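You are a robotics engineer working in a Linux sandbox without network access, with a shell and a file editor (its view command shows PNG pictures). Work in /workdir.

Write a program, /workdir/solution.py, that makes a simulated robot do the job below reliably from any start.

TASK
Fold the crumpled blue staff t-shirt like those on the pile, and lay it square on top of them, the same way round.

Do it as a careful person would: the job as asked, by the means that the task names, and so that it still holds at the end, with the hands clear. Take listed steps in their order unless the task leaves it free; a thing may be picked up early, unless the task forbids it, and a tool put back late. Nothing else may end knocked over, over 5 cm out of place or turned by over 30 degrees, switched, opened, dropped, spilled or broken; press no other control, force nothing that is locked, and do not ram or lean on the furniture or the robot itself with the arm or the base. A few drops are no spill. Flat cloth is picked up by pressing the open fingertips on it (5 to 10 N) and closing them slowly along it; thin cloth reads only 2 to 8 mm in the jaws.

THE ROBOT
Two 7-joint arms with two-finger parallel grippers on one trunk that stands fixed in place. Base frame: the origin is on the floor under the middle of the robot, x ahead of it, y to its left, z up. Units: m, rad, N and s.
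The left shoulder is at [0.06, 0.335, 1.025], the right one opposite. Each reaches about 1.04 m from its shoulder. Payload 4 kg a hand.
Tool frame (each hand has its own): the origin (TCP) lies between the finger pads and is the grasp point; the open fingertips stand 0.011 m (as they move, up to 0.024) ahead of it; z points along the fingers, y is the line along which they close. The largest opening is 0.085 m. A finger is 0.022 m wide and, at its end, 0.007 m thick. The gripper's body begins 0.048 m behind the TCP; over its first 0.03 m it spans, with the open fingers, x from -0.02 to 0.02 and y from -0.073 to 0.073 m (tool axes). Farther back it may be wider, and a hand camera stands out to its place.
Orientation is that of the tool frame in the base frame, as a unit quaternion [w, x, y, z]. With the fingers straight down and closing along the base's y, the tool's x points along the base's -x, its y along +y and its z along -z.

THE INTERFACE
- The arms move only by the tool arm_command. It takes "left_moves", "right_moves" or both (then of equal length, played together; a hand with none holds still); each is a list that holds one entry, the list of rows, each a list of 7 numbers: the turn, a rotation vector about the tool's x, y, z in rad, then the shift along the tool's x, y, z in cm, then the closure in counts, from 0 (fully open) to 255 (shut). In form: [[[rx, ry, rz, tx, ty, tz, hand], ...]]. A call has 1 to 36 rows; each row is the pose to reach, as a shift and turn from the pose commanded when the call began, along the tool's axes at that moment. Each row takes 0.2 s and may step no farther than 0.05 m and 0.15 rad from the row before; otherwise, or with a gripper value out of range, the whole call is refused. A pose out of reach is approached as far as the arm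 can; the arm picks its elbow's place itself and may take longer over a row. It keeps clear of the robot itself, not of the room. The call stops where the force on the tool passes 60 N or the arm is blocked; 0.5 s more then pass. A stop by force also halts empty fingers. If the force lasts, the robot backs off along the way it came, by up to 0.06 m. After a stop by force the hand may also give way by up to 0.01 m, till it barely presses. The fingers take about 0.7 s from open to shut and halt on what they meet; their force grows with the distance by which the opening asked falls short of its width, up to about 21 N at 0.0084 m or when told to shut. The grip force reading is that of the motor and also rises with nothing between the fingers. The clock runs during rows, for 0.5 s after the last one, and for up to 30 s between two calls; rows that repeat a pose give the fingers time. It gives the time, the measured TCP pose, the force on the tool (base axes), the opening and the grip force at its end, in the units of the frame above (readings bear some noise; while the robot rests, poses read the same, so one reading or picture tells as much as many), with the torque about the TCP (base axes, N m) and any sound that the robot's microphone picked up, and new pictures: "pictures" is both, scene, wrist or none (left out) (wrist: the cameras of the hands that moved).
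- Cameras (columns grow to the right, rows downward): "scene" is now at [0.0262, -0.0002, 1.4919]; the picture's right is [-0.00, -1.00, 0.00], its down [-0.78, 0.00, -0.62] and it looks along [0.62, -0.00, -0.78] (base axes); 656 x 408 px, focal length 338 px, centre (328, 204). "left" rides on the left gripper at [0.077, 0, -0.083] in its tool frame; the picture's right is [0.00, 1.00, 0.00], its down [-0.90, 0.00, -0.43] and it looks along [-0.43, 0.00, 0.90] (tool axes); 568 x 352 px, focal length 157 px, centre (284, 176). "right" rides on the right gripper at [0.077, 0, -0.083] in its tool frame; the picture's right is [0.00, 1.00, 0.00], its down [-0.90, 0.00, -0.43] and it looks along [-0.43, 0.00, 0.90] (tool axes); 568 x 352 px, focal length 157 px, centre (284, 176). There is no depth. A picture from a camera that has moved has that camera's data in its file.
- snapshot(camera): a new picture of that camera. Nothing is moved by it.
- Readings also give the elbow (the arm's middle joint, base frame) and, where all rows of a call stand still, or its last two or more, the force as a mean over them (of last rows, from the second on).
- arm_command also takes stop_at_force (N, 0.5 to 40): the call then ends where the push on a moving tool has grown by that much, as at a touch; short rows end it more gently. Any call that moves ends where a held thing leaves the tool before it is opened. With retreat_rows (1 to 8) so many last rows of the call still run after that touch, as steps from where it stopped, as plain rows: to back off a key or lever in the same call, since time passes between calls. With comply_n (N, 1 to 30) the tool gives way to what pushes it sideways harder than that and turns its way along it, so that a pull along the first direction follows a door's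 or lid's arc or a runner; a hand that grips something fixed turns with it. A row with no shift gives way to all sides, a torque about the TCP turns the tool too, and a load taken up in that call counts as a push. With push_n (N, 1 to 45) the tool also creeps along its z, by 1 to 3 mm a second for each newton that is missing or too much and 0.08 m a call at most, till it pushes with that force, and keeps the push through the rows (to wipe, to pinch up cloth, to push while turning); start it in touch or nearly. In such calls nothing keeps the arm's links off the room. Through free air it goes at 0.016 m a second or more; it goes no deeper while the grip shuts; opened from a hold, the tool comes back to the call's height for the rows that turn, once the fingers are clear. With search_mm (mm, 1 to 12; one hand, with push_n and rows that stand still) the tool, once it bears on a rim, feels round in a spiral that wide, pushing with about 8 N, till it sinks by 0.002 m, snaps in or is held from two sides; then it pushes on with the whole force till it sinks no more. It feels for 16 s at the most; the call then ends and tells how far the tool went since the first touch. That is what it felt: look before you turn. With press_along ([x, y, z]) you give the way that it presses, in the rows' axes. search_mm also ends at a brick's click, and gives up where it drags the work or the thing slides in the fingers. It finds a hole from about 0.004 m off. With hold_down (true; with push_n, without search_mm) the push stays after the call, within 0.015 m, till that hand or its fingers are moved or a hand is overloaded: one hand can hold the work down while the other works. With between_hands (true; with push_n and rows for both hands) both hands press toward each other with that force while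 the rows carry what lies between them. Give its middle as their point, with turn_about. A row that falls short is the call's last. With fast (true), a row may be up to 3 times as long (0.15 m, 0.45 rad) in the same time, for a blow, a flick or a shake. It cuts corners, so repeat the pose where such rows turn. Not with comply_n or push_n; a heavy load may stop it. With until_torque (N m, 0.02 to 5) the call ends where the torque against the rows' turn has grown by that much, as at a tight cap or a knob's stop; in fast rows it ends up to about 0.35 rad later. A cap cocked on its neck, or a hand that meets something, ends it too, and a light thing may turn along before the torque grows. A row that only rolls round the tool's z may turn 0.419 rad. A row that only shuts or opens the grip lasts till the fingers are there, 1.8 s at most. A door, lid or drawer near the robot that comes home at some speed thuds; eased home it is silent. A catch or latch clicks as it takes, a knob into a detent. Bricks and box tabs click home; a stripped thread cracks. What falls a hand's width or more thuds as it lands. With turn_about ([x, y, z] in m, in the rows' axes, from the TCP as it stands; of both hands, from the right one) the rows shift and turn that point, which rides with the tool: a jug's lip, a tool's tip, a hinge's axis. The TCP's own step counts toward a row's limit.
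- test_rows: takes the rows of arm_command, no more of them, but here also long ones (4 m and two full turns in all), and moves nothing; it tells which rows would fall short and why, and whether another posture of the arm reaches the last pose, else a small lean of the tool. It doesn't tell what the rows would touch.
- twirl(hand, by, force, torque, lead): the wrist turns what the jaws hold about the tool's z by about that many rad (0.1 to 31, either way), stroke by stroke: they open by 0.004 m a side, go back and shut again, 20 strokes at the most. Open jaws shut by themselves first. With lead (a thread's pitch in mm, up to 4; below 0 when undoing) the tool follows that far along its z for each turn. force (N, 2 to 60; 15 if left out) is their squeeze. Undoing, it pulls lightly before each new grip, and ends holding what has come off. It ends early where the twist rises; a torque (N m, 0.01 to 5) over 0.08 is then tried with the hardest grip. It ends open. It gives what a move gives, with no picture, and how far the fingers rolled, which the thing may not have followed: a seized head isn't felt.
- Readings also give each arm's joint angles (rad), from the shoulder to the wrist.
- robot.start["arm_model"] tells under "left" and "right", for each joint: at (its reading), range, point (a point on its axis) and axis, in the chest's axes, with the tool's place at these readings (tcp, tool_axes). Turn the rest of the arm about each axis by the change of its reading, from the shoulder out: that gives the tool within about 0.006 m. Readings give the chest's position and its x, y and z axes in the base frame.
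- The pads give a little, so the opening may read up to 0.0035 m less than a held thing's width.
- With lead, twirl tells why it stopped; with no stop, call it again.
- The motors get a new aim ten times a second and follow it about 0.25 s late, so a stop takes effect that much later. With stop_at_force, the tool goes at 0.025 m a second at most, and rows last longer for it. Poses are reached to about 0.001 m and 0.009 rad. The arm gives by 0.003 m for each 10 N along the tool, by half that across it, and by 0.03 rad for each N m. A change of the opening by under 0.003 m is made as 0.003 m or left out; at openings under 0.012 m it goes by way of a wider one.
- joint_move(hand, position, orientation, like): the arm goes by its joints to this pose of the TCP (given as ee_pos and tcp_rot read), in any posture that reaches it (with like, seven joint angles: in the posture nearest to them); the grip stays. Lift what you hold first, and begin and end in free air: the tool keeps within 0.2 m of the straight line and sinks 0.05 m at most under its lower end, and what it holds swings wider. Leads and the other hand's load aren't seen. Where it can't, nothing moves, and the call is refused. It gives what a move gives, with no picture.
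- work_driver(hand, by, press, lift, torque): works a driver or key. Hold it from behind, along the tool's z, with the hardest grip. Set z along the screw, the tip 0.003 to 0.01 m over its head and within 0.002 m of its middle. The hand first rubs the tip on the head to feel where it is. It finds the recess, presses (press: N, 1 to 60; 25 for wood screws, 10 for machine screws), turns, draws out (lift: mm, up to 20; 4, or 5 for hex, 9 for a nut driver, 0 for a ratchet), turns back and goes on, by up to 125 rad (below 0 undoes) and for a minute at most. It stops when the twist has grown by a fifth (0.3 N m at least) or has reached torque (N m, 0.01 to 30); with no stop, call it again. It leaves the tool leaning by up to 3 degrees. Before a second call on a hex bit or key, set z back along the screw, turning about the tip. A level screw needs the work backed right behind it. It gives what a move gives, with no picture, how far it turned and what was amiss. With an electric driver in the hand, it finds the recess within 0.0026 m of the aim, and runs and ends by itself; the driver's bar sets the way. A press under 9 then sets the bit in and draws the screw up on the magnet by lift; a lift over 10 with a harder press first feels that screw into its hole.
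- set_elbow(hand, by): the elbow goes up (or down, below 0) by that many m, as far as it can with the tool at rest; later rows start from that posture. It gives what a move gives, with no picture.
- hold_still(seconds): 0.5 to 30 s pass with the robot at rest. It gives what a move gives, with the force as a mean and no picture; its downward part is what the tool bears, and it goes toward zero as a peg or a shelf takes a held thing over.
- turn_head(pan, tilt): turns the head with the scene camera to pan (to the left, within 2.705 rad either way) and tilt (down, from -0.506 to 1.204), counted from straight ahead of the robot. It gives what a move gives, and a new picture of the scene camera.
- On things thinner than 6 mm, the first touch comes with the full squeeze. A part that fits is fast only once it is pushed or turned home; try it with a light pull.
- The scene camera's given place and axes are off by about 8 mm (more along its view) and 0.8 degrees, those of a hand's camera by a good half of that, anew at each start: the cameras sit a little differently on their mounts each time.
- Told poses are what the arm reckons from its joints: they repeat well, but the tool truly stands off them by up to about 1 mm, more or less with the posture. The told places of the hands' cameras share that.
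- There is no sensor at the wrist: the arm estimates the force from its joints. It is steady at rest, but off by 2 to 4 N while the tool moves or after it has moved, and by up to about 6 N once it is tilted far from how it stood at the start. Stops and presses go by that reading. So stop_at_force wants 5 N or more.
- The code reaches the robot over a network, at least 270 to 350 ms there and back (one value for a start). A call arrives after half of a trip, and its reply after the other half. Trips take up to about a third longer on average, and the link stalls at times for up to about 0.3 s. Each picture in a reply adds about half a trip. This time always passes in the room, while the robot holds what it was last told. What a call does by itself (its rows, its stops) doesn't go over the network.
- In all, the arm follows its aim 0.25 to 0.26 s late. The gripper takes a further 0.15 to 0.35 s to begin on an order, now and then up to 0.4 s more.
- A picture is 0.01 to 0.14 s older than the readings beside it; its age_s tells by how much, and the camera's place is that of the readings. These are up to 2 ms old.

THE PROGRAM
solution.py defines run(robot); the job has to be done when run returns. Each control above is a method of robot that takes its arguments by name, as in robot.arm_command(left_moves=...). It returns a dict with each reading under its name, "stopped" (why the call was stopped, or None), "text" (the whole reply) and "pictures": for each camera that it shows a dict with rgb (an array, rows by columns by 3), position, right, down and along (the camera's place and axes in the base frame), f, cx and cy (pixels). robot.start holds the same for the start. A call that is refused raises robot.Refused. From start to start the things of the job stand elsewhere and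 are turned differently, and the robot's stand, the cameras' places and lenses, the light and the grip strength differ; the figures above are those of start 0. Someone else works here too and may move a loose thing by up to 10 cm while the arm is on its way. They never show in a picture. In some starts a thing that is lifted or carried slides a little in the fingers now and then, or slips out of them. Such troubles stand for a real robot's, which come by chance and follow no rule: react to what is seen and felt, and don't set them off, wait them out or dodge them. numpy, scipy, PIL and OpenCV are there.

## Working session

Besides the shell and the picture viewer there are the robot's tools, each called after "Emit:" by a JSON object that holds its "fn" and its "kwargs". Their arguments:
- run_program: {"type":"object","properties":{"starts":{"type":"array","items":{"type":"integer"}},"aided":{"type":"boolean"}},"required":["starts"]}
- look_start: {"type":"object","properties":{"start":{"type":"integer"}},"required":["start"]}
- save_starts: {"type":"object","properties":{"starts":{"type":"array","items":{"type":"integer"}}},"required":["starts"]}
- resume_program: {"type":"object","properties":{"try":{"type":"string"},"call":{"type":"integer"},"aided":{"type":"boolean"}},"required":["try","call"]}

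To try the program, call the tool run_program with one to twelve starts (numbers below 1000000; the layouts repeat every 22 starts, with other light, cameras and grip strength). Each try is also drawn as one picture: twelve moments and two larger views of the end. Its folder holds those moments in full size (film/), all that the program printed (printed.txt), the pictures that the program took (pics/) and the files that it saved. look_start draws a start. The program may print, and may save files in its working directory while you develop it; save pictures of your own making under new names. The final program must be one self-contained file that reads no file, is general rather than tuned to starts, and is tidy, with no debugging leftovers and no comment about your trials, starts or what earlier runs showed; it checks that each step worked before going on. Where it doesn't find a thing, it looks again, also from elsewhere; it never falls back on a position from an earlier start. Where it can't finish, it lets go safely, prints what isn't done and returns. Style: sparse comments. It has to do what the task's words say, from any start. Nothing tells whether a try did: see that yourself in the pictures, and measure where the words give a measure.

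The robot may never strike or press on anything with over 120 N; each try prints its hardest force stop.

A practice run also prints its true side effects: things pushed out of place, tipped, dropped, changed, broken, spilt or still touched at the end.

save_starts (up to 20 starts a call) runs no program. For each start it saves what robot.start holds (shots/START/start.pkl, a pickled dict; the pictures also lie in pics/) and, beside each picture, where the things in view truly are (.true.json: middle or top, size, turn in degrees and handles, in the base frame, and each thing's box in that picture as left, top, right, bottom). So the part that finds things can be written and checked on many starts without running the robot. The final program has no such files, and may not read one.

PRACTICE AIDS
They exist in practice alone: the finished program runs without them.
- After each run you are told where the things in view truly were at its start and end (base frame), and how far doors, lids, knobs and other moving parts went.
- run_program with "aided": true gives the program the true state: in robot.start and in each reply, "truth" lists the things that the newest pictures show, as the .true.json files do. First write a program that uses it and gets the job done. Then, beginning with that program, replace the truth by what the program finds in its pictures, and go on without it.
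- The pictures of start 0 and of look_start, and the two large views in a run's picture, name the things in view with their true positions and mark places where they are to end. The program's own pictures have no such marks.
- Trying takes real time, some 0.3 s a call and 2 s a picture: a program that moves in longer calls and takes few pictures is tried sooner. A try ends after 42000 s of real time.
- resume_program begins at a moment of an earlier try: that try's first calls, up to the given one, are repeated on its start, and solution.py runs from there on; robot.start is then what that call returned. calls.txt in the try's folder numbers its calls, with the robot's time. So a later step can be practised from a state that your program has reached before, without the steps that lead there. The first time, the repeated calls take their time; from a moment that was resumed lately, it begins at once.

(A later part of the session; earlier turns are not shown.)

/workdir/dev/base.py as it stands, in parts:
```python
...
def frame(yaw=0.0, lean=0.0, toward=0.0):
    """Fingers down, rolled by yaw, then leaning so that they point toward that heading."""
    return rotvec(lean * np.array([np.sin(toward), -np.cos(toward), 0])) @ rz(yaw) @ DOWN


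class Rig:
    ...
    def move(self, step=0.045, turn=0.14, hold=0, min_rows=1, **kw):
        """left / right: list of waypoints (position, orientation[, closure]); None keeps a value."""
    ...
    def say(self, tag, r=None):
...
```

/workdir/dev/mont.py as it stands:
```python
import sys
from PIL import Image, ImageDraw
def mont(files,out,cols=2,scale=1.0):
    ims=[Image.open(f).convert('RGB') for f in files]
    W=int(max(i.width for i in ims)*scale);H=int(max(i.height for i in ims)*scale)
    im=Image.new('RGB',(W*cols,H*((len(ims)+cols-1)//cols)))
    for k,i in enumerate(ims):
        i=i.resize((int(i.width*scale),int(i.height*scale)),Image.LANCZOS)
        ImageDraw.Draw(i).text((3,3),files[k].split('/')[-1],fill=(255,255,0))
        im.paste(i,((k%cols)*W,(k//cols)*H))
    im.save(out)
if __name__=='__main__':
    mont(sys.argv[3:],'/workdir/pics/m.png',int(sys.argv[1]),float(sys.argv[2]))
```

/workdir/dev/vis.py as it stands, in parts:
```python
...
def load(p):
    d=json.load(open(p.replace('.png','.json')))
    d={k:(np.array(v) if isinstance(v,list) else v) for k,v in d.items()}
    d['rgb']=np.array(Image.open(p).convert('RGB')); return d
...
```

View /workdir/pics/m.png

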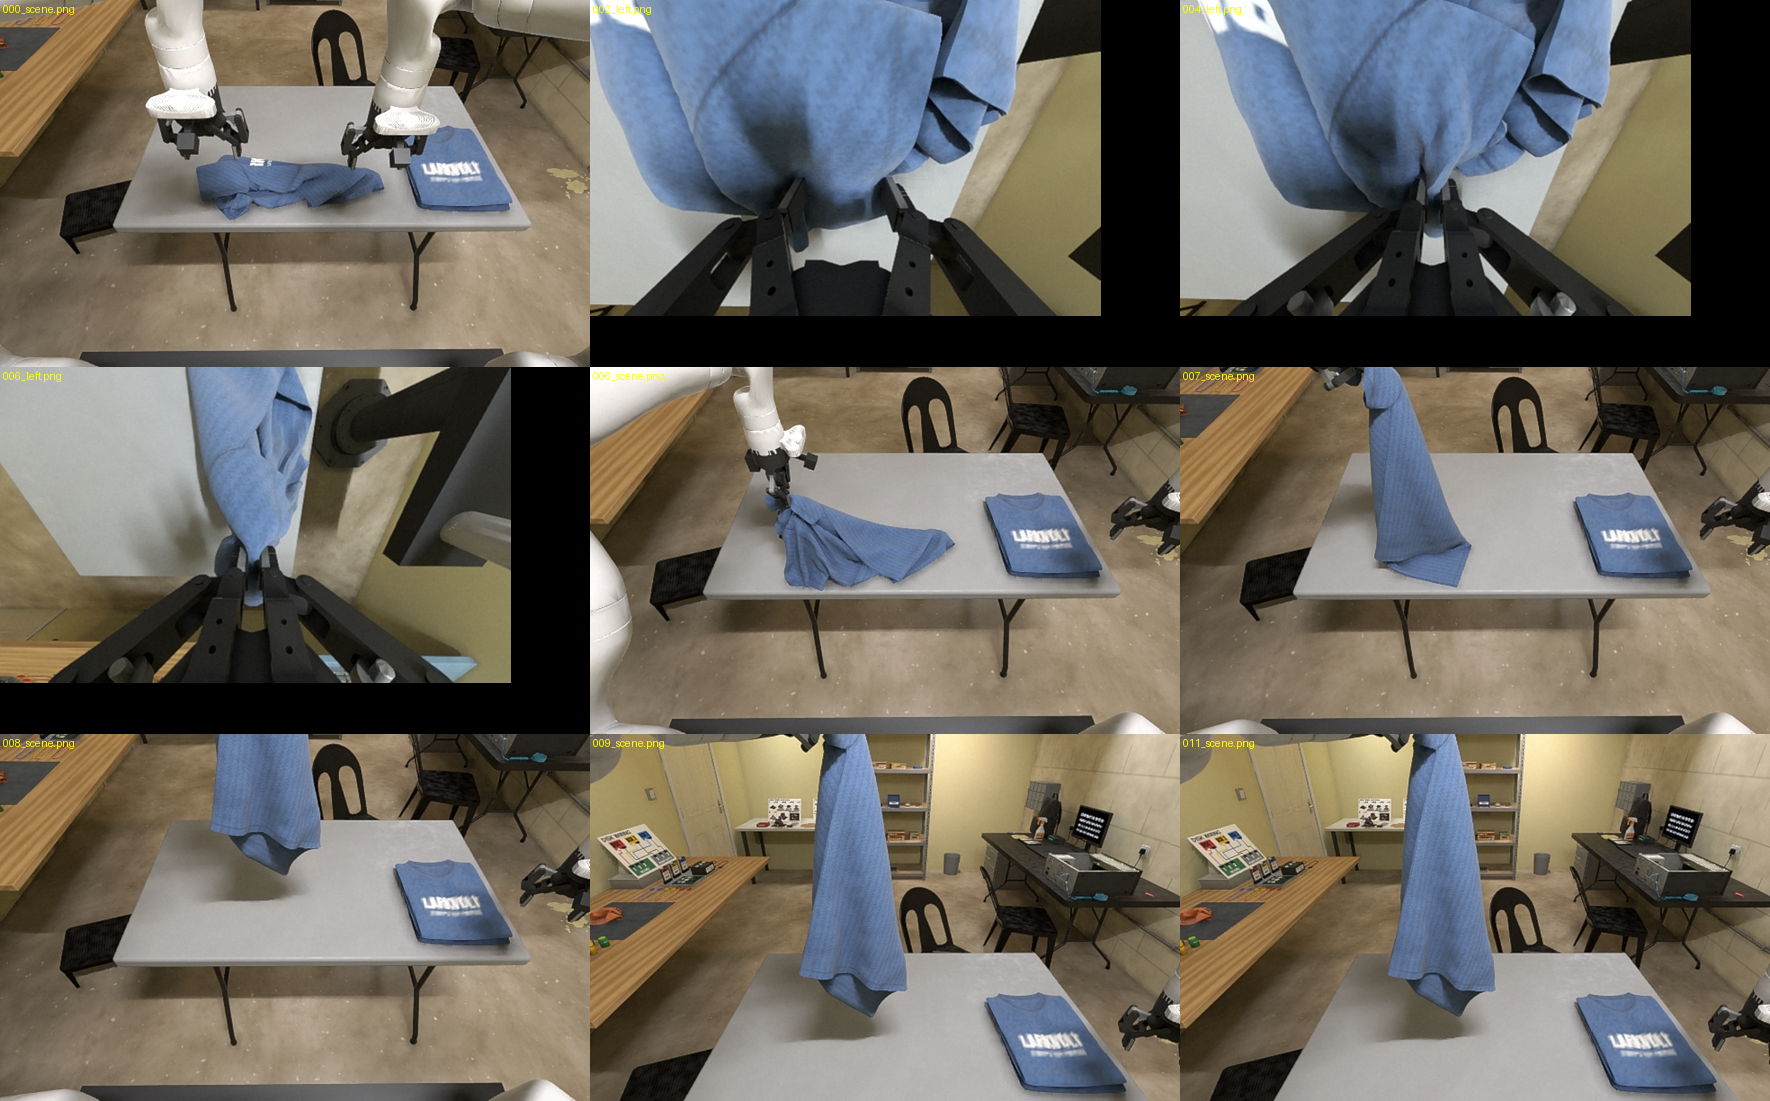

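```bash
cd /workdir; python3 -c "
import pickle
for i in range(20): print(i,pickle.load(open(f'shots/{i}/start.pkl','rb'))['left_ee_pos'],end='; ')
import mujoco; print(mujoco.__version__)"
cat > dev/e3.py <<'E'

def shirt(g):
    return [t for t in g.read['truth'] if 'staff' in t['name']][0]

def pinch(g, h, xy, R, open_=130, z=0.758):
    g.move(**{h: ([*xy, 0.83], R, open_)})
    g.move(**{h: ([*xy, z + 0.006], R)}, step=0.035)
    g.move(**{h: (None, None, 255)}, min_rows=5, push_n=7, pictures="wrist")
    g.say('pinch')

def run(robot):
    g = Rig(robot)
    t = shirt(g)
    c = np.array(t['own_corners'])[:, :2]
    mid = np.array(t['centre'][:2])
    k = int(np.argmin([abs(robot.start['left_ee_pos'][0] - x) for x in (0.4334, 0.4855)])) if robot.start['left_ee_pos'][0] in (0.4334, 0.4855) else 2
    if k == 0:
        g.move(left=([0.45, 0.5, 1.0], frame(yaw=0.5)), right=([*(c[1] + [0.012, -0.012]), 0.85], frame(yaw=-0.8)))
        pinch(g, 'right', c[1] + [0.012, -0.012], frame(yaw=-0.8))
        g.move(right=([0.65, -0.25, 0.9], None), pictures="both")
    elif k == 1:
        g.move(right=([0.45, -0.5, 1.0], frame(yaw=-0.5)), left=([*(c[2] + [0.01, 0]), 0.85], frame(yaw=0)))
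        pinch(g, 'left', c[2] + [0.01, 0], frame(yaw=0))
        g.move(left=([0.45, 0.15, 1.0], None), pictures="both")
    else:
        e = np.array(t['corners'])[3, :2] + [0, 0.015]
        g.move(left=([0.45, 0.5, 1.0], frame(yaw=0.5)), right=([*e, 0.85], frame(yaw=-1.57)))
        pinch(g, 'right', e, frame(yaw=-1.57))
        g.move(right=([0.6, -0.2, 1.0], None), pictures="both")
    g.say('end')
E
cat dev/base.py dev/e3.py > solution.py
```

```text
0 [0.4334, 0.1536, 1.0853]; 1 [0.4855, 0.2454, 0.9993]; 2 [0.4849, 0.2454, 1.0533]; 3 [0.4115, 0.205, 1.0907]; 4 [0.4947, 0.2246, 1.0666]; 5 [0.5061, 0.1962, 0.9989]; 6 [0.487, 0.2409, 1.0394]; 7 [0.4311, 0.1594, 1.0661]; 8 [0.5244, 0.1471, 1.0363]; 9 [0.4149, 0.1983, 1.0786]; 10 [0.5045, 0.202, 1.0456]; 11 [0.5168, 0.1667, 1.0302]; 12 [0.4329, 0.1552, 1.0637]; 13 [0.4316, 0.1577, 1.0663]; 14 [0.4885, 0.2383, 1.0038]; 15 [0.4344, 0.1514, 1.0548]; 16 [0.53, 0.2765, 1.0245]; 17 [0.4998, 0.2125, 1.0503]; 18 [0.5106, 0.1857, 1.0305]; 19 [0.4067, 0.2146, 1.0986]; 3.10.0
```

Emit:
{"fn": "run_program", "kwargs": {"starts": [0,1,2], "aided": true}}

```text
start 0: the program ran to its end; ended at 11 s after 5 calls; force stops 0; side effects: staff tee is still touched; picture: runs/005_start0/film.png
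truly, at the start (base frame, m): blue staff t-shirt middle [0.627, 0.056, 0.761], its own corners (two of the hem, then the upper outer ends) [[0.542, -0.045, 0.742], [0.545, -0.078, 0.742], [0.507, 0.159, 0.742], [0.59, 0.282, 0.747]], the middle of its top edge [0.721, 0.218, 0.745], 27% lying open
truly, at the end (base frame, m): blue staff t-shirt middle [0.634, -0.009, 0.769], its own corners (two of the hem, then the upper outer ends) [[0.611, -0.255, 0.849], [0.531, -0.124, 0.742], [0.503, 0.134, 0.742], [0.573, 0.174, 0.78]], the middle of its top edge [0.726, 0.206, 0.748], 28% lying open; folded blue t-shirt middle [0.71, -0.504, 0.769], turned -89.0 degrees; folded blue t-shirt middle [0.716, -0.512, 0.749], turned -91.0 degrees
[pinch] t=7.9 real=93 stop=None
   l p=[0.4498, 0.5, 0.9996] F=[-0.3, 1.2, 0.4] gap=0.0852 gf=0.1 q=[-0.61, 0.34, -0.28, 1.61, 0.1, 1.2, 2.96]
   r p=[0.5583, -0.0888, 0.7717] F=[-0.1, 2.5, 7.7] gap=0.0052 gf=12.7 q=[0.23, 0.92, -0.39, 1.44, 0.4, 0.86, 1.6]
   own=[[0.528, -0.063, 0.742], [0.539, -0.092, 0.741], [0.507, 0.159, 0.742], [0.59, 0.282, 0.747]] neck=[0.721, 0.218, 0.745] open=0.27 top=0.801
[end] t=10.1 real=150 stop=None
   l p=[0.4499, 0.5, 0.9996] F=[-0.2, 1.3, 0.4] gap=0.0852 gf=0.0 q=[-0.61, 0.34, -0.28, 1.61, 0.1, 1.2, 2.96]
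   r p=[0.6489, -0.2507, 0.897] F=[-1.2, 1.1, 1.4] gap=0.0048 gf=21.1 q=[-0.08, 0.85, -0.46, 1.13, 0.36, 1.24, 1.99]
   own=[[0.611, -0.256, 0.849], [0.531, -0.124, 0.742], [0.503, 0.134, 0.742], [0.573, 0.174, 0.78]] neck=[0.726, 0.206, 0.748] open=0.28 top=0.898

start 1: the program ran to its end; ended at 13 s after 5 calls; force stops 0; side effects: staff tee is still touched; picture: runs/005_start1/film.png
truly, at the start (base frame, m): blue staff t-shirt middle [0.655, 0.03, 0.761], its own corners (two of the hem, then the upper outer ends) [[0.58, -0.079, 0.742], [0.587, -0.112, 0.742], [0.525, 0.12, 0.742], [0.595, 0.251, 0.747]], the middle of its top edge [0.732, 0.2, 0.745], 27% lying open
truly, at the end (base frame, m): blue staff t-shirt middle [0.499, 0.097, 0.792], its own corners (two of the hem, then the upper outer ends) [[0.463, 0.026, 0.729], [0.461, 0.003, 0.734], [0.439, 0.149, 0.975], [0.378, 0.162, 0.696]], the middle of its top edge [0.456, 0.164, 0.651], 18% lying open; folded blue t-shirt middle [0.71, -0.504, 0.769], turned -89.0 degrees; folded blue t-shirt middle [0.716, -0.512, 0.749], turned -91.0 degrees
[pinch] t=10.0 real=110 stop=None
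   l p=[0.5363, 0.12, 0.7689] F=[-0.6, -0.4, 6.2] gap=0.0043 gf=33.0 q=[0.15, 0.88, -0.44, 1.57, 0.48, 0.79, 2.34]
   r p=[0.4508, -0.4994, 1.0003] F=[0.3, 0.6, 0.9] gap=0.0852 gf=0.1 q=[-0.92, 0.42, -0.74, 1.6, 0.29, 1.24, 2.77]
   own=[[0.58, -0.079, 0.742], [0.587, -0.112, 0.742], [0.526, 0.118, 0.747], [0.595, 0.25, 0.747]] neck=[0.732, 0.2, 0.745] open=0.26 top=0.802
[end] t=12.3 real=168 stop=None
   l p=[0.45, 0.1506, 0.9972] F=[-0.2, -1.3, -1.5] gap=0.0043 gf=33.6 q=[-0.03, 0.41, -0.65, 1.6, 0.26, 1.22, 2.46]
   r p=[0.4509, -0.4993, 1.0002] F=[0.5, 0.4, 0.5] gap=0.0852 gf=0.1 q=[-0.92, 0.42, -0.74, 1.6, 0.29, 1.24, 2.77]
   own=[[0.463, 0.027, 0.729], [0.461, 0.003, 0.735], [0.439, 0.149, 0.975], [0.368, 0.165, 0.745]] neck=[0.461, 0.209, 0.662] open=0.18 top=0.998

start 2: the program ran to its end; ended at 11 s after 5 calls; force stops 0; side effects: staff tee is still touched; picture: runs/005_start2/film.png
truly, at the start (base frame, m): blue staff t-shirt middle [0.677, 0.043, 0.761], its own corners (two of the hem, then the upper outer ends) [[0.586, -0.053, 0.742], [0.588, -0.086, 0.742], [0.563, 0.152, 0.742], [0.653, 0.271, 0.747]], the middle of its top edge [0.78, 0.199, 0.745], 27% lying open
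truly, at the end (base frame, m): blue staff t-shirt middle [0.657, 0.039, 0.785], its own corners (two of the hem, then the upper outer ends) [[0.56, -0.236, 0.795], [0.573, -0.184, 0.784], [0.561, 0.153, 0.742], [0.662, 0.264, 0.75]], the middle of its top edge [0.781, 0.192, 0.746], 24% lying open; folded blue t-shirt middle [0.71, -0.504, 0.769], turned -89.0 degrees; folded blue t-shirt middle [0.716, -0.512, 0.749], turned -91.0 degrees
[pinch] t=8.7 real=70 stop=None
   l p=[0.4498, 0.5006, 0.9999] F=[1.5, -2.0, -1.8] gap=0.0851 gf=0.0 q=[-0.53, 0.33, -0.16, 1.62, 0.05, 1.2, 3.0]
   r p=[0.6405, -0.2793, 0.769] F=[0.7, 0.1, 6.8] gap=0.0032 gf=29.9 q=[-0.09, 0.96, -0.34, 1.32, 0.35, 0.91, 1.25]
   own=[[0.584, -0.055, 0.742], [0.585, -0.088, 0.742], [0.563, 0.152, 0.742], [0.653, 0.271, 0.747]] neck=[0.78, 0.199, 0.745] open=0.27 top=0.801
[end] t=10.9 real=117 stop=None
   l p=[0.45, 0.5005, 0.9998] F=[1.5, -2.0, -2.0] gap=0.0851 gf=0.1 q=[-0.53, 0.33, -0.16, 1.62, 0.05, 1.2, 3.0]
   r p=[0.5988, -0.1988, 0.9947] F=[0.3, 1.1, -2.0] gap=0.0032 gf=29.1 q=[0.03, 0.66, -0.41, 1.13, 0.25, 1.4, 1.17]
   own=[[0.562, -0.235, 0.795], [0.57, -0.183, 0.783], [0.561, 0.153, 0.742], [0.662, 0.264, 0.75]] neck=[0.781, 0.192, 0.746] open=0.24 top=0.988
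```

```bash
cd /workdir/dev; python3 mont.py 3 1.0 $(for s in 0 1 2; do ls ../runs/005_start$s/pics/*.png | tail -3; done)
```

```text
(no output)
```

View /workdir/pics/m.png

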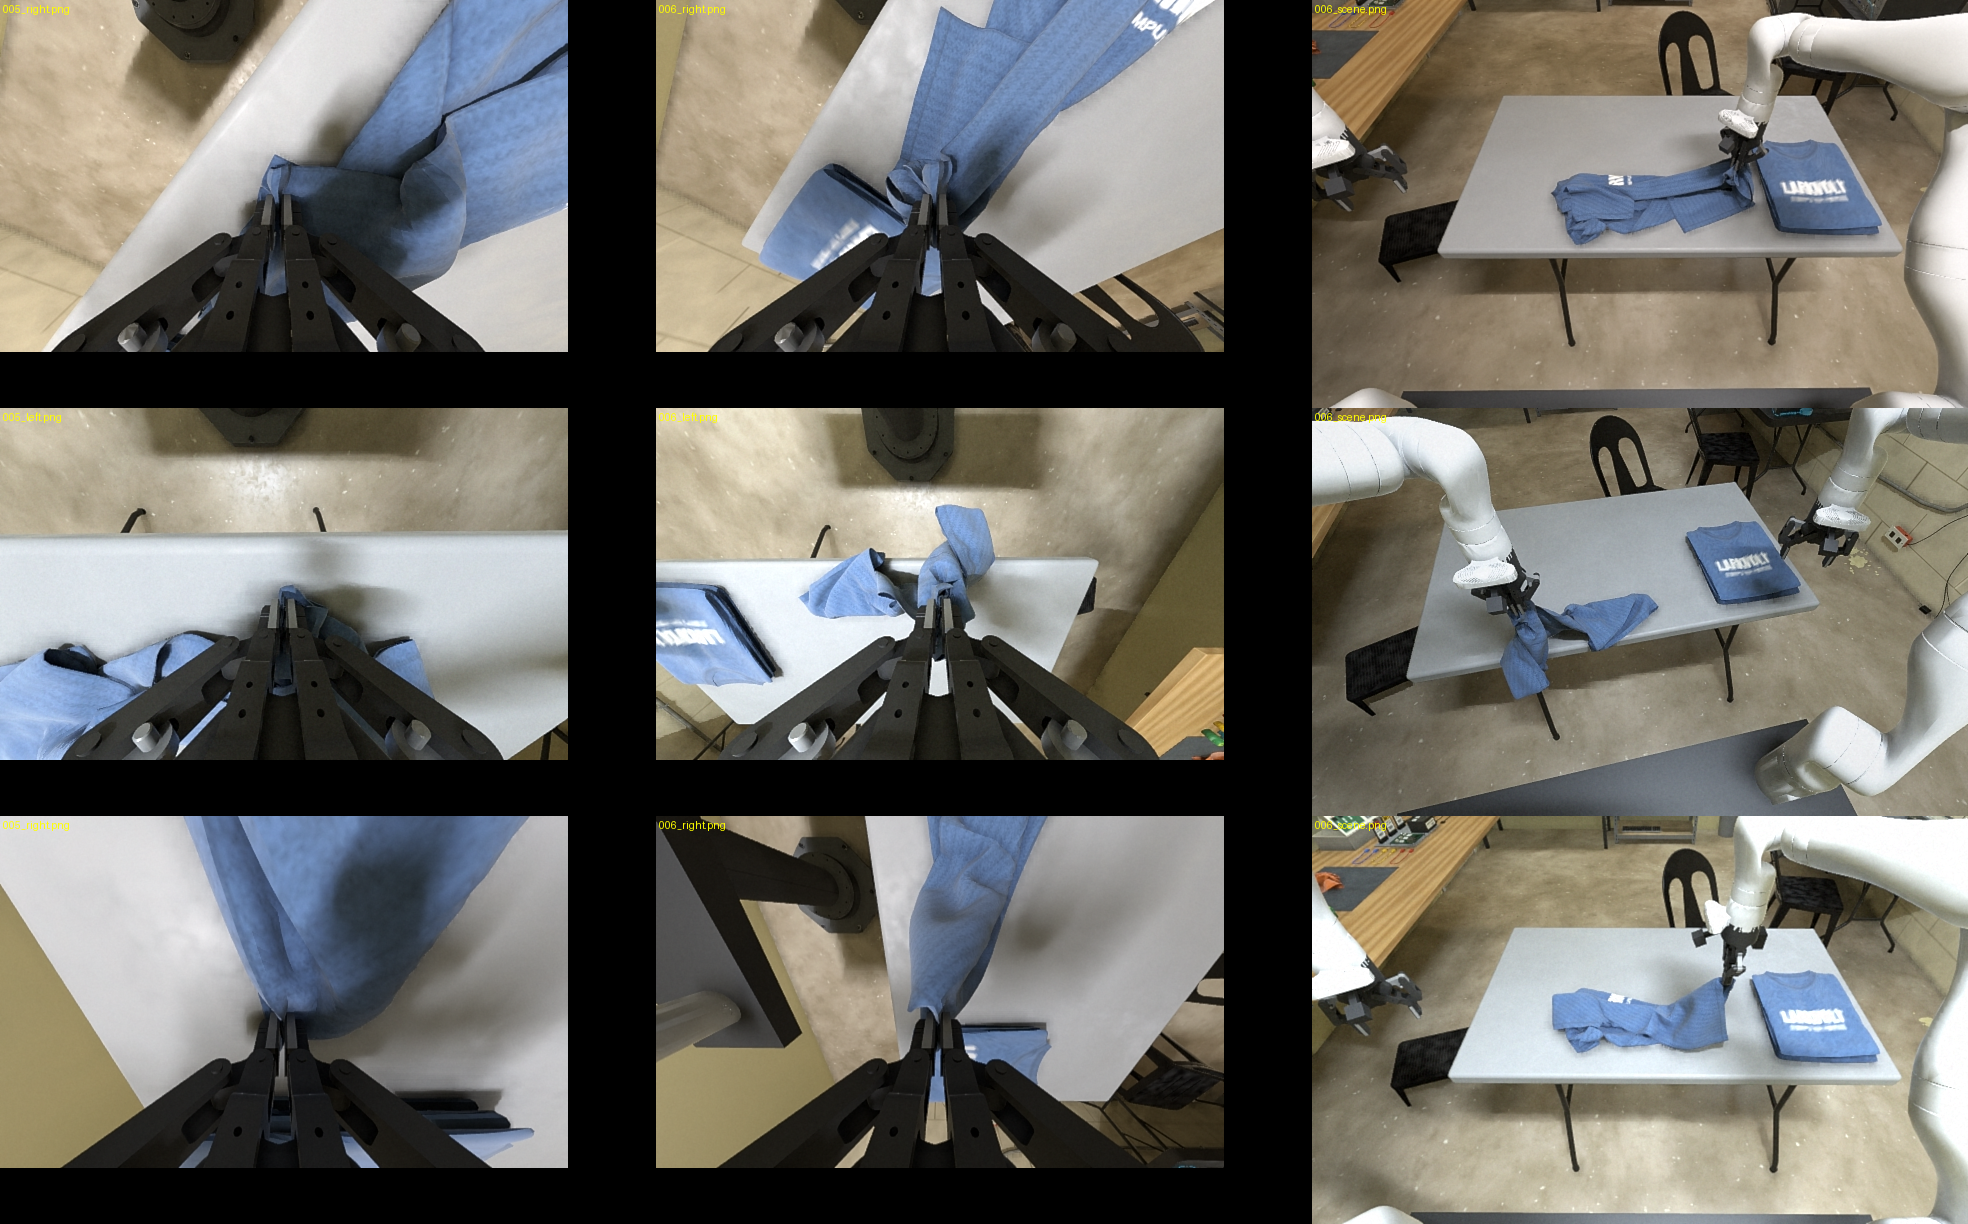

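```bash
cd /workdir; cat runs/005_start*/calls.txt | tr '\n' ';'; cat > dev/base.py <<'E'
import time
import numpy as np
import cv2
from scipy.spatial.transform import Rotation as Rot

HANDS = ("left", "right")
SIDE = {"left": 1, "right": -1}
SHOULDER = {h: np.array([0.06, 0.335 * s, 1.025]) for h, s in SIDE.items()}
UPPER_ARM, FOREARM, HAND_LEN = 0.421, 0.314, 0.31
DOWN = np.diag([-1.0, 1.0, -1.0])
SHUT = 255


def unit(v):
    v = np.asarray(v, float)
    return v / (np.linalg.norm(v) + 1e-12)


def rotvec(v):
    return Rot.from_rotvec(v).as_matrix()


def log(R):
    return Rot.from_matrix(R).as_rotvec()


def frame(yaw, lean=(0.0, 0.0)):
    """Fingers down and rolled by yaw, then leaning by a vector (rad) that tells where they point."""
    return rotvec([lean[1], -lean[0], 0]) @ rotvec([0, 0, yaw]) @ DOWN


def needed_lean(hand, p):
    """The least lean away from the shoulder with which the arm reaches p."""
    d = np.asarray(p, float) - SHOULDER[hand]
    a = np.arange(0, 2.4, 0.005)
    r, z = np.hypot(*d[:2]) - HAND_LEN * np.sin(a), d[2] + HAND_LEN * np.cos(a)
    span = np.hypot(r, z)
    bend = np.arccos(np.clip((span ** 2 + FOREARM ** 2 - UPPER_ARM ** 2) / (2 * span * FOREARM), -1, 1))
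    wrist = np.arctan2(z, r) - bend + np.pi / 2 - a
    excess = np.maximum(span - 0.70, 0) + 0.1 * np.maximum(wrist - 1.75, 0)
    return a[np.argmin(excess)] * unit(d[:2])


class Rig:
    """Moves the hands through waypoints [x, y, z, yaw, closure, lean x, lean y]."""

    def __init__(self, robot):
        self.robot = robot
        self.read = dict(robot.start)
        self.t0 = time.time()
        self.cmd, self.at = {}, {}
        for h in HANDS:
            p, R = self.cmd[h] = self.pose(h)
            lean = np.arccos(np.clip(-R[2, 2], -1, 1)) * unit(R[:2, 2])
            flat = frame(0, lean).T @ R
            yaw = -np.arctan2(flat[1, 0], flat[0, 0])
            yaw = (yaw * SIDE[h] + 0.6) % (2 * np.pi) * SIDE[h] - 0.6 * SIDE[h]
            grip = SHUT if self.gap(h) < 0.015 else np.clip(SHUT * (1 - self.gap(h) / 0.085), 0, SHUT)
            self.at[h] = np.array([*p, yaw, grip, *(lean - needed_lean(h, p))])

    def take(self, reply):
        self.read.update(reply)
        return reply

    def pose(self, h):
        w, x, y, z = self.read[h + "_tcp_rot"]
        return np.array(self.read[h + "_ee_pos"], float), Rot.from_quat([x, y, z, w]).as_matrix()

    def gap(self, h):
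        return self.read[h + "_finger_gap"]

    def force(self, h):
        return np.array(self.read[h + "_force"], float)

    def turn_of(self, h, s):
        return frame(s[3], needed_lean(h, s[:3]) + s[5:])

    def play(self, paths, **options):
        """paths: hand -> states, one a row."""
        n = len(next(iter(paths.values())))
        pictures = options.pop("pictures", None)
        for i in range(0, n, 36):
            moves = {}
            for h, path in paths.items():
                p0, R0 = self.cmd[h]
                rows, last = [], np.zeros(3)
                for s in path[i:i + 36]:
                    turn = log(R0.T @ self.turn_of(h, s))
                    last = min((turn, turn - 2 * np.pi * unit(turn)), key=lambda t: np.linalg.norm(t - last))
                    rows.append([*map(float, last), *map(float, 100 * R0.T @ (s[:3] - p0)), int(round(s[4]))])
                moves[h + "_moves"] = [rows]
            if pictures and i + 36 >= n:
                options["pictures"] = pictures
            reply = self.take(self.robot.arm_command(**moves, **options))
            for h, path in paths.items():
                part = np.array(path[i:i + 36])
                s = part[-1].copy()
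                p, R = self.pose(h)
                aim = self.turn_of(h, s)
                if reply["stopped"] or "push_n" in options or np.linalg.norm(p - s[:3]) > 0.008 or np.linalg.norm(log(aim.T @ R)) > 0.04:
                    if reply["stopped"]:
                        s = part[::-1][np.argmin(np.linalg.norm(part[::-1, :3] - p, axis=1))].copy()
                    s[:3] = p
                    self.cmd[h] = p, (R if np.linalg.norm(log(self.turn_of(h, s).T @ R)) > 0.02 else self.turn_of(h, s))
                else:
                    self.cmd[h] = s[:3].copy(), aim
                self.at[h] = s
            if reply["stopped"]:
                break
        return reply

    def plan(self, ways, step=0.047, turn=0.135):
        """Rows through the legs of both hands in step. A leg is a dict with p, dp, z, yaw, grip, lean, rows, step."""
        at = {h: self.at[h].copy() for h in ways}
        paths = {h: [] for h in ways}
        for k in range(max(map(len, ways.values()))):
            to, least, pace = {}, 1, step
            for h, way in ways.items():
                leg, s = way[k] if k < len(way) else {}, at[h].copy()
                if "p" in leg:
                    s[:len(leg["p"])] = leg["p"]
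                s[:3] += leg.get("dp", 0)
                s[2], s[3], s[4] = leg.get("z", s[2]), leg.get("yaw", s[3]), leg.get("grip", s[4])
                s[5:] = leg.get("lean", s[5:])
                to[h], least, pace = s, max(least, leg.get("rows", 1)), min(pace, leg.get("step", pace))
            u = np.linspace(0, 1, 41)
            cost = np.full(40, 1e-6)
            for h in ways:
                line = at[h] + np.outer(u, to[h] - at[h])
                turns = Rot.from_matrix([self.turn_of(h, s) for s in line])
                cost = np.maximum.reduce([cost, np.linalg.norm(np.diff(line[:, :3], axis=0), axis=1) / pace,
                                          (turns[:-1].inv() * turns[1:]).magnitude() / turn])
            total = np.r_[0, np.cumsum(cost)]
            n = max(least, int(np.ceil(total[-1] - 1e-3)))
            for f in np.interp(np.arange(1, n + 1) / n, total / total[-1], u):
                for h in ways:
                    paths[h].append(at[h] + f * (to[h] - at[h]))
            at = to
        return paths

    def move(self, left=None, right=None, **options):
        ways = {h: w if isinstance(w, list) else [w] for h, w in zip(HANDS, (left, right)) if w is not None}
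        scale = 3 if options.get("fast") else 1
        return self.play(self.plan(ways, 0.046 * scale, 0.125 * scale), **options)

    def say(self, tag, r=None):
        s = f"[{tag}] t={self.read['clock']:.1f} real={time.time() - self.t0:.0f} {(self.read['stopped'] or '')[:70]}"
        for h in HANDS:
            s += f"\n   {h[0]} p={np.round(self.pose(h)[0], 3).tolist()} F={np.round(self.force(h), 1).tolist()} gap={self.gap(h):.4f} gf={self.read[h + '_gripper_force']}"
        for t in self.read.get('truth', []):
            if 'staff' in t['name']:
                s += f"\n   own={t.get('own_corners')} neck={t.get('neck')} open={t.get('lies_open')} top={t.get('top_z')}"
        print(s)


def shirt(g):
    return [t for t in g.read['truth'] if 'staff' in t['name']][0]


def own(g):
    return np.array(shirt(g)['own_corners'])


def pinch(g, z=0.765, open_=130, pictures=None, **spots):
    g.move(**{h: [dict(p=[*xy, z + 0.06], yaw=yaw, grip=open_), dict(z=z, step=0.035)] for h, (xy, yaw) in spots.items()})
    g.move(**{h: dict(grip=SHUT, rows=5) for h in spots}, push_n=7, **({'pictures': pictures} if pictures else {}))
    g.say('pinch')


def which(robot):
    xs = [(0.4334, 0.1536), (0.4855, 0.2454), (0.4849, 0.2454), (0.4115, 0.205), (0.4947, 0.2246), (0.5061, 0.1962)]
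    return int(np.argmin([np.linalg.norm(np.array(robot.start['left_ee_pos'][:2]) - x) for x in xs]))

PI = np.pi
E
cat > dev/e4.py <<'E'

def run(robot):
    g = Rig(robot)
    c = own(g)[:, :2]
    if which(robot) == 0:
        g.move(left=dict(p=[*c[2], 0.95], yaw=PI), right=dict(p=[*c[1], 0.95], yaw=-PI + 0.6))
        pinch(g, left=(c[2] + [0.012, 0], PI), right=(c[1] + [0.012, -0.012], -PI + 0.6))
        g.move(right=[dict(p=[0.65, -0.2, 0.88]), dict(p=[0.82, -0.22, 0.82]), dict(grip=60, rows=3), dict(z=0.9)], pictures='scene')
        g.say('opened')
        c = own(g)[:, :2]
        pinch(g, right=(c[1] + [0.012, -0.008], -PI + 0.6), pictures='both')
        g.move(left=[dict(p=[0.55, 0.25, 1.0]), dict(p=[0.45, 0.33, 1.3])], right=[dict(p=[0.55, -0.15, 1.0], yaw=-PI), dict(p=[0.45, -0.17, 1.3])], pictures='scene')
        g.say('up')
        g.move(left=dict(dp=[0, 0.1, 0], step=0.01), right=dict(dp=[0, -0.1, 0]), stop_at_force=5, pictures='both')
        g.say('stretched')
        g.move(left=dict(dp=[0, -0.01, 0]), right=dict(dp=[0, 0.01, 0]))
        yl, yr = g.at['left'][1], g.at['right'][1]
        g.move(left=[dict(p=[0.42, yl, 1.05]), dict(p=[0.7, yl, 0.9]), dict(p=[1.02, yl, 0.80])],
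               right=[dict(p=[0.42, yr, 1.05]), dict(p=[0.62, yr, 0.9]), dict(p=[0.88, yr - 0.0, 0.79])], pictures='scene')
        g.say('laid')
        g.move(left=[dict(grip=60, rows=3), dict(dp=[-0.03, 0, 0.12]), dict(p=[0.6, 0.6, 1.05])], right=[dict(grip=60, rows=3), dict(dp=[0, 0, 0.12]), dict(p=[0.6, -0.6, 1.05])], pictures='both')
        g.say('end')
    else:
        g.move(left=dict(p=[*c[2], 0.95], yaw=PI), right=dict(p=[0.55, -0.35, 0.95], yaw=-PI))
        pinch(g, left=(c[2] + [0.012, 0], PI))
        robot.turn_head(pan=0, tilt=0.55)
        g.move(left=[dict(p=[0.62, 0.15, 1.1]), dict(p=[0.62, 0.15, 1.72])], pictures='scene')
        g.say('up')
        g.take(robot.hold_still(seconds=1))
        g.take(robot.snapshot(camera='scene'))
        g.say('hang')
        g.move(left=[dict(p=[0.62, -0.15, 1.62]), dict(p=[0.62, 0.2, 1.15]), dict(p=[0.62, 0.62, 0.95])], pictures='scene')
        g.say('dragged')
        c = own(g)[:, :2]
        k = np.argmin(c[:, 1])
        pinch(g, right=(c[k] + [0, 0.015], -PI / 2), pictures='both')
        robot.turn_head(pan=0, tilt=0.85)
        g.move(left=[dict(p=[0.45, 0.48, 1.25])], right=[dict(p=[0.45, -0.32, 1.25], yaw=-PI)], pictures='scene')
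        g.say('up')
        g.move(left=dict(dp=[0, 0.1, 0], step=0.01), right=dict(dp=[0, -0.1, 0]), stop_at_force=5, pictures='both')
        g.say('stretched')
        g.move(left=dict(dp=[0, -0.01, 0]), right=dict(dp=[0, 0.01, 0]))
        yl, yr = g.at['left'][1] + 0.05, g.at['right'][1] + 0.05
        g.move(left=[dict(p=[0.42, yl, 1.05]), dict(p=[0.7, yl, 0.9]), dict(p=[1.0, yl, 0.84])],
               right=[dict(p=[0.42, yr, 1.05]), dict(p=[0.7, yr, 0.9]), dict(p=[1.0, yr, 0.84])], pictures='both')
        g.say('laid')
E
cat dev/base.py dev/e4.py > solution.py; cat > dev/mock.py <<'E'
import pickle, json, numpy as np, sys
from scipy.spatial.transform import Rotation as Rot
class Mock:
    class Refused(Exception): pass
    def __init__(s,i):
        s.start=pickle.load(open(f'/workdir/shots/{i}/start.pkl','rb'))
        s.start['truth']=json.load(open(f'/workdir/shots/{i}/pics/000_scene.true.json'))['things']
        s.r=dict(s.start); s.n=0
    def arm_command(s,**k):
        m=3 if k.get('fast') else 1
        for h in ('left','right'):
            if h+'_moves' not in k: continue
            rows=np.array(k[h+'_moves'][0],float); assert 1<=len(rows)<=36
            a=np.vstack([np.zeros(7),rows]); R=Rot.from_rotvec(a[:,:3])
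            dt=(R[:-1].inv()*R[1:]).magnitude().max(); dp=np.linalg.norm(np.diff(a[:,3:6],axis=0),axis=1).max()
            if dt>0.15*m or dp>5*m: print('REFUSED',h,dt,dp)
            w,x,y,z=s.r[h+'_tcp_rot']; R0=Rot.from_quat([x,y,z,w])
            s.r[h+'_ee_pos']=list(s.r[h+'_ee_pos']+R0.apply(rows[-1,3:6]/100))
            x,y,z,w=(R0*R[-1]).as_quat(); s.r[h+'_tcp_rot']=[w,x,y,z]
            s.r[h+'_finger_gap']=max(0.004,0.085*(1-rows[-1,6]/255))
        s.r['clock']+=0.2*len(rows)+0.9
        return dict(s.r)
    def turn_head(s,**k): return dict(s.r)
    def hold_still(s,**k): return dict(s.r)
    def snapshot(s,**k): return dict(s.r)
if __name__=='__main__':
    sys.path.insert(0,'/workdir'); import solution
    for i in sys.argv[1:]: solution.run(Mock(int(i)))
E
python3 dev/mock.py 0 1 | grep -v "^   "
```

```text
1 2.3 s arm_command;2 4.0 s arm_command;3 5.2 s arm_command;4 7.9 s arm_command;5 10.1 s arm_command;1 2.9 s arm_command;2 5.3 s arm_command;3 6.5 s arm_command;4 10.0 s arm_command;5 12.3 s arm_command;1 3.2 s arm_command;2 4.8 s arm_command;3 6.1 s arm_command;4 8.7 s arm_command;5 10.9 s arm_command;[pinch] t=9.9 real=0 
[opened] t=13.8 real=0 
[pinch] t=18.4 real=0 
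[up] t=22.1 real=0 
[stretched] t=25.0 real=0 
[laid] t=31.6 real=0 
[end] t=35.9 real=0 
[pinch] t=9.9 real=0 
[up] t=15.4 real=0 
[hang] t=15.4 real=0 
[dragged] t=22.7 real=0 
[pinch] t=28.5 real=0 
[up] t=32.2 real=0 
[stretched] t=35.1 real=0 
[laid] t=41.5 real=0 
```

Emit:
{"fn": "run_program", "kwargs": {"starts": [0,1], "aided": true}}

```text
start 0: the program ran to its end; ended at 45 s after 11 calls; force stops 0; side effects: none; picture: runs/006_start0/film.png
truly, at the start (base frame, m): blue staff t-shirt middle [0.627, 0.056, 0.761], its own corners (two of the hem, then the upper outer ends) [[0.542, -0.045, 0.742], [0.545, -0.078, 0.742], [0.507, 0.159, 0.742], [0.59, 0.282, 0.747]], the middle of its top edge [0.721, 0.218, 0.745], 27% lying open
truly, at the end (base frame, m): blue staff t-shirt middle [0.785, 0.187, 0.747], its own corners (two of the hem, then the upper outer ends) [[0.493, -0.074, 0.749], [0.942, -0.173, 0.754], [1.08, 0.309, 0.755], [0.467, 0.363, 0.738]], the middle of its top edge [0.797, 0.426, 0.742], 79% lying open; folded blue t-shirt middle [0.71, -0.504, 0.769], turned -89.0 degrees; folded blue t-shirt middle [0.716, -0.512, 0.749], turned -91.0 degrees
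[pinch] t=15.2 real=173 
   l p=[0.52, 0.158, 0.769] F=[0.1, 1.5, 7.1] gap=0.0056 gf=13.8
   r p=[0.559, -0.09, 0.772] F=[0.5, -0.3, 6.6] gap=0.0088 gf=4.9
   own=[[0.544, -0.054, 0.746], [0.55, -0.081, 0.741], [0.507, 0.157, 0.744], [0.589, 0.281, 0.747]] neck=[0.721, 0.218, 0.745] open=0.26 top=0.801
[opened] t=19.6 real=285 
   l p=[0.52, 0.158, 0.769] F=[-1.4, 3.1, 8.5] gap=0.0056 gf=14.0
   r p=[0.818, -0.221, 0.897] F=[-0.1, -0.3, 0.5] gap=0.0648 gf=0.0
   own=[[0.816, -0.152, 0.747], [0.547, -0.09, 0.743], [0.507, 0.157, 0.744], [0.576, 0.151, 0.782]] neck=[0.726, 0.213, 0.745] open=0.35 top=0.815
[pinch] t=25.1 real=426 
   l p=[0.52, 0.158, 0.769] F=[-0.3, 3.5, 7.6] gap=0.0056 gf=14.3
   r p=[0.558, -0.099, 0.766] F=[-1.3, 0.0, 7.3] gap=0.0032 gf=18.5
   own=[[0.816, -0.152, 0.747], [0.555, -0.1, 0.742], [0.507, 0.157, 0.744], [0.576, 0.151, 0.782]] neck=[0.726, 0.213, 0.745] open=0.34 top=0.815
[up] t=29.1 real=513 
   l p=[0.448, 0.329, 1.297] F=[1.6, -3.9, -1.7] gap=0.0056 gf=14.1
   r p=[0.448, -0.167, 1.298] F=[-1.2, 5.5, -0.8] gap=0.0032 gf=19.0
   own=[[0.482, -0.147, 0.825], [0.452, -0.163, 1.274], [0.443, 0.327, 1.269], [0.483, 0.248, 0.741]] neck=[0.498, 0.355, 0.959] open=0.11 top=1.309
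[stretched] t=30.9 real=544 stopped in row 2 (right hand): the force on the tool changed by as muc
   l p=[0.447, 0.335, 1.298] F=[0.5, -4.1, -1.4] gap=0.0056 gf=14.5
   r p=[0.446, -0.172, 1.299] F=[-1.8, 8.0, 0.7] gap=0.0036 gf=19.9
   own=[[0.459, -0.143, 0.829], [0.451, -0.168, 1.275], [0.442, 0.333, 1.27], [0.434, 0.222, 0.681]] neck=[0.487, 0.351, 0.96] open=0.09 top=1.309
[laid] t=38.0 real=659 
   l p=[1.024, 0.32, 0.802] F=[-0.3, -5.2, -0.3] gap=0.0056 gf=14.1
   r p=[0.883, -0.171, 0.793] F=[-0.2, 8.3, 1.8] gap=0.0036 gf=19.2
   own=[[0.494, -0.073, 0.75], [0.892, -0.169, 0.771], [1.038, 0.318, 0.777], [0.464, 0.362, 0.737]] neck=[0.794, 0.427, 0.742] open=0.75 top=0.822
[end] t=44.6 real=715 
   l p=[0.602, 0.604, 1.049] F=[0.4, 1.7, -0.3] gap=0.0652 gf=0.1
   r p=[0.592, -0.601, 1.05] F=[0.0, 0.4, -0.6] gap=0.0652 gf=0.0
   own=[[0.493, -0.074, 0.749], [0.942, -0.173, 0.754], [1.08, 0.309, 0.755], [0.467, 0.363, 0.738]] neck=[0.797, 0.426, 0.742] open=0.79 top=0.781

start 1: the program ran to its end; ended at 61 s after 15 calls; force stops 0; side effects: staff tee is still touched; picture: runs/006_start1/film.png
truly, at the start (base frame, m): blue staff t-shirt middle [0.655, 0.03, 0.761], its own corners (two of the hem, then the upper outer ends) [[0.58, -0.079, 0.742], [0.587, -0.112, 0.742], [0.525, 0.12, 0.742], [0.595, 0.251, 0.747]], the middle of its top edge [0.732, 0.2, 0.745], 27% lying open
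truly, at the end (base frame, m): blue staff t-shirt middle [1.035, 0.732, 0.482], its own corners (two of the hem, then the upper outer ends) [[1.053, 0.664, 0.172], [0.949, 0.682, 0.384], [1.018, 0.745, 0.811], [1.112, 0.724, 0.18]], the middle of its top edge [0.98, 0.765, 0.493], 6% lying open
[pinch] t=15.3 real=118 
   l p=[0.538, 0.12, 0.769] F=[0.4, 0.2, 7.0] gap=0.0053 gf=9.4
   r p=[0.55, -0.35, 0.95] F=[1.3, 0.9, 0.5] gap=0.0852 gf=0.0
   own=[[0.58, -0.079, 0.742], [0.587, -0.112, 0.742], [0.524, 0.119, 0.744], [0.595, 0.25, 0.747]] neck=[0.732, 0.2, 0.745] open=0.26 top=0.802
[up] t=22.4 real=279 
   l p=[0.619, 0.149, 1.717] F=[-0.5, 1.1, 0.7] gap=0.0053 gf=8.4
   r p=[0.55, -0.35, 0.95] F=[1.9, 0.5, 0.7] gap=0.0852 gf=0.0
   own=[[0.658, 0.059, 1.065], [0.584, 0.086, 1.304], [0.642, 0.135, 1.708], [0.734, 0.126, 1.102]] neck=[0.62, 0.184, 1.413] open=0.07 top=1.755
[hang] t=24.4 real=330 
   l p=[0.619, 0.149, 1.716] F=[-0.6, 1.1, 0.8] gap=0.0053 gf=8.8
   r p=[0.55, -0.35, 0.95] F=[1.9, 0.1, 0.5] gap=0.0852 gf=0.1
   own=[[0.653, 0.077, 1.057], [0.584, 0.125, 1.303], [0.642, 0.135, 1.708], [0.723, 0.113, 1.102]] neck=[0.622, 0.184, 1.413] open=0.07 top=1.755
[dragged] t=32.1 real=485 
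   l p=[0.619, 0.62, 0.946] F=[-0.2, -1.1, -0.1] gap=0.0048 gf=7.4
   r p=[0.55, -0.35, 0.95] F=[0.2, 0.5, -0.3] gap=0.0852 gf=0.1
   own=[[0.683, 0.052, 0.744], [0.59, 0.221, 0.769], [0.605, 0.618, 0.92], [0.699, 0.108, 0.741]] neck=[0.608, 0.355, 0.741] open=0.24 top=0.943
[pinch] t=44.4 real=735 
   l p=[0.619, 0.62, 0.946] F=[-0.4, -0.5, 0.2] gap=0.0048 gf=7.7
   r p=[0.684, 0.068, 0.767] F=[0.6, -0.5, 6.8] gap=0.0077 gf=5.0
   own=[[0.684, 0.058, 0.741], [0.589, 0.222, 0.769], [0.605, 0.618, 0.921], [0.692, 0.115, 0.741]] neck=[0.608, 0.355, 0.741] open=0.24 top=0.943
[up] t=48.0 real=810 stopped in row 3 (right hand): the held thing left the tool; the comma
   l p=[0.587, 0.594, 1.001] F=[-0.5, -0.5, -0.2] gap=0.0048 gf=7.7
   r p=[0.641, -0.003, 0.851] F=[0.4, 0.0, 0.3] gap=0.0000 gf=30.8
   own=[[0.686, 0.053, 0.742], [0.586, 0.23, 0.769], [0.573, 0.592, 0.975], [0.696, 0.117, 0.741]] neck=[0.602, 0.365, 0.742] open=0.23 top=0.998
[stretched] t=53.0 real=889 
   l p=[0.587, 0.694, 1.001] F=[-1.3, -2.5, -0.1] gap=0.0048 gf=7.5
   r p=[0.641, -0.103, 0.851] F=[0.5, 1.6, 0.0] gap=0.0000 gf=31.0
   own=[[0.681, 0.147, 0.742], [0.572, 0.328, 0.769], [0.573, 0.692, 0.975], [0.688, 0.207, 0.741]] neck=[0.588, 0.464, 0.742] open=0.24 top=0.998
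[laid] t=60.6 real=997 
   l p=[0.999, 0.732, 0.83] F=[-1.1, 1.0, 0.4] gap=0.0048 gf=6.3
   r p=[1.0, -0.043, 0.841] F=[1.4, 0.5, 1.1] gap=0.0000 gf=31.1
   own=[[1.053, 0.696, 0.172], [0.954, 0.725, 0.381], [1.019, 0.745, 0.811], [1.126, 0.735, 0.181]] neck=[0.998, 0.776, 0.49] open=0.06 top=0.843
```

```bash
cd /workdir/dev; cat ../runs/006_start0/calls.txt | tr '\n' ';'; ls ../runs/006_start0/pics/*.png ../runs/006_start1/pics/*.png | xargs -n1 basename | tr '\n' ' '; python3 mont.py 3 1.0 $(ls ../runs/006_start0/pics/*_scene.png | tail -6) $(ls ../runs/006_start1/pics/*_scene.png | sed -n '3p;5p;6p')
```

```text
1 5.9 s arm_command;2 7.7 s arm_command;3 15.2 s arm_command;4 19.6 s arm_command;5 22.5 s arm_command;6 25.1 s arm_command;7 29.1 s arm_command;8 30.9 s arm_command;9 32.5 s arm_command;10 38.0 s arm_command;11 44.6 s arm_command;000_left.png 000_right.png 000_scene.png 006_scene.png 008_right.png 008_scene.png 009_scene.png 010_left.png 010_right.png 010_scene.png 012_scene.png 013_left.png 013_right.png 013_scene.png 000_left.png 000_right.png 000_scene.png 006_scene.png 007_scene.png 009_scene.png 010_scene.png 012_right.png 012_scene.png 013_scene.png 014_scene.png 015_left.png 015_right.png 015_scene.png 017_left.png 017_right.png 017_scene.png 
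```

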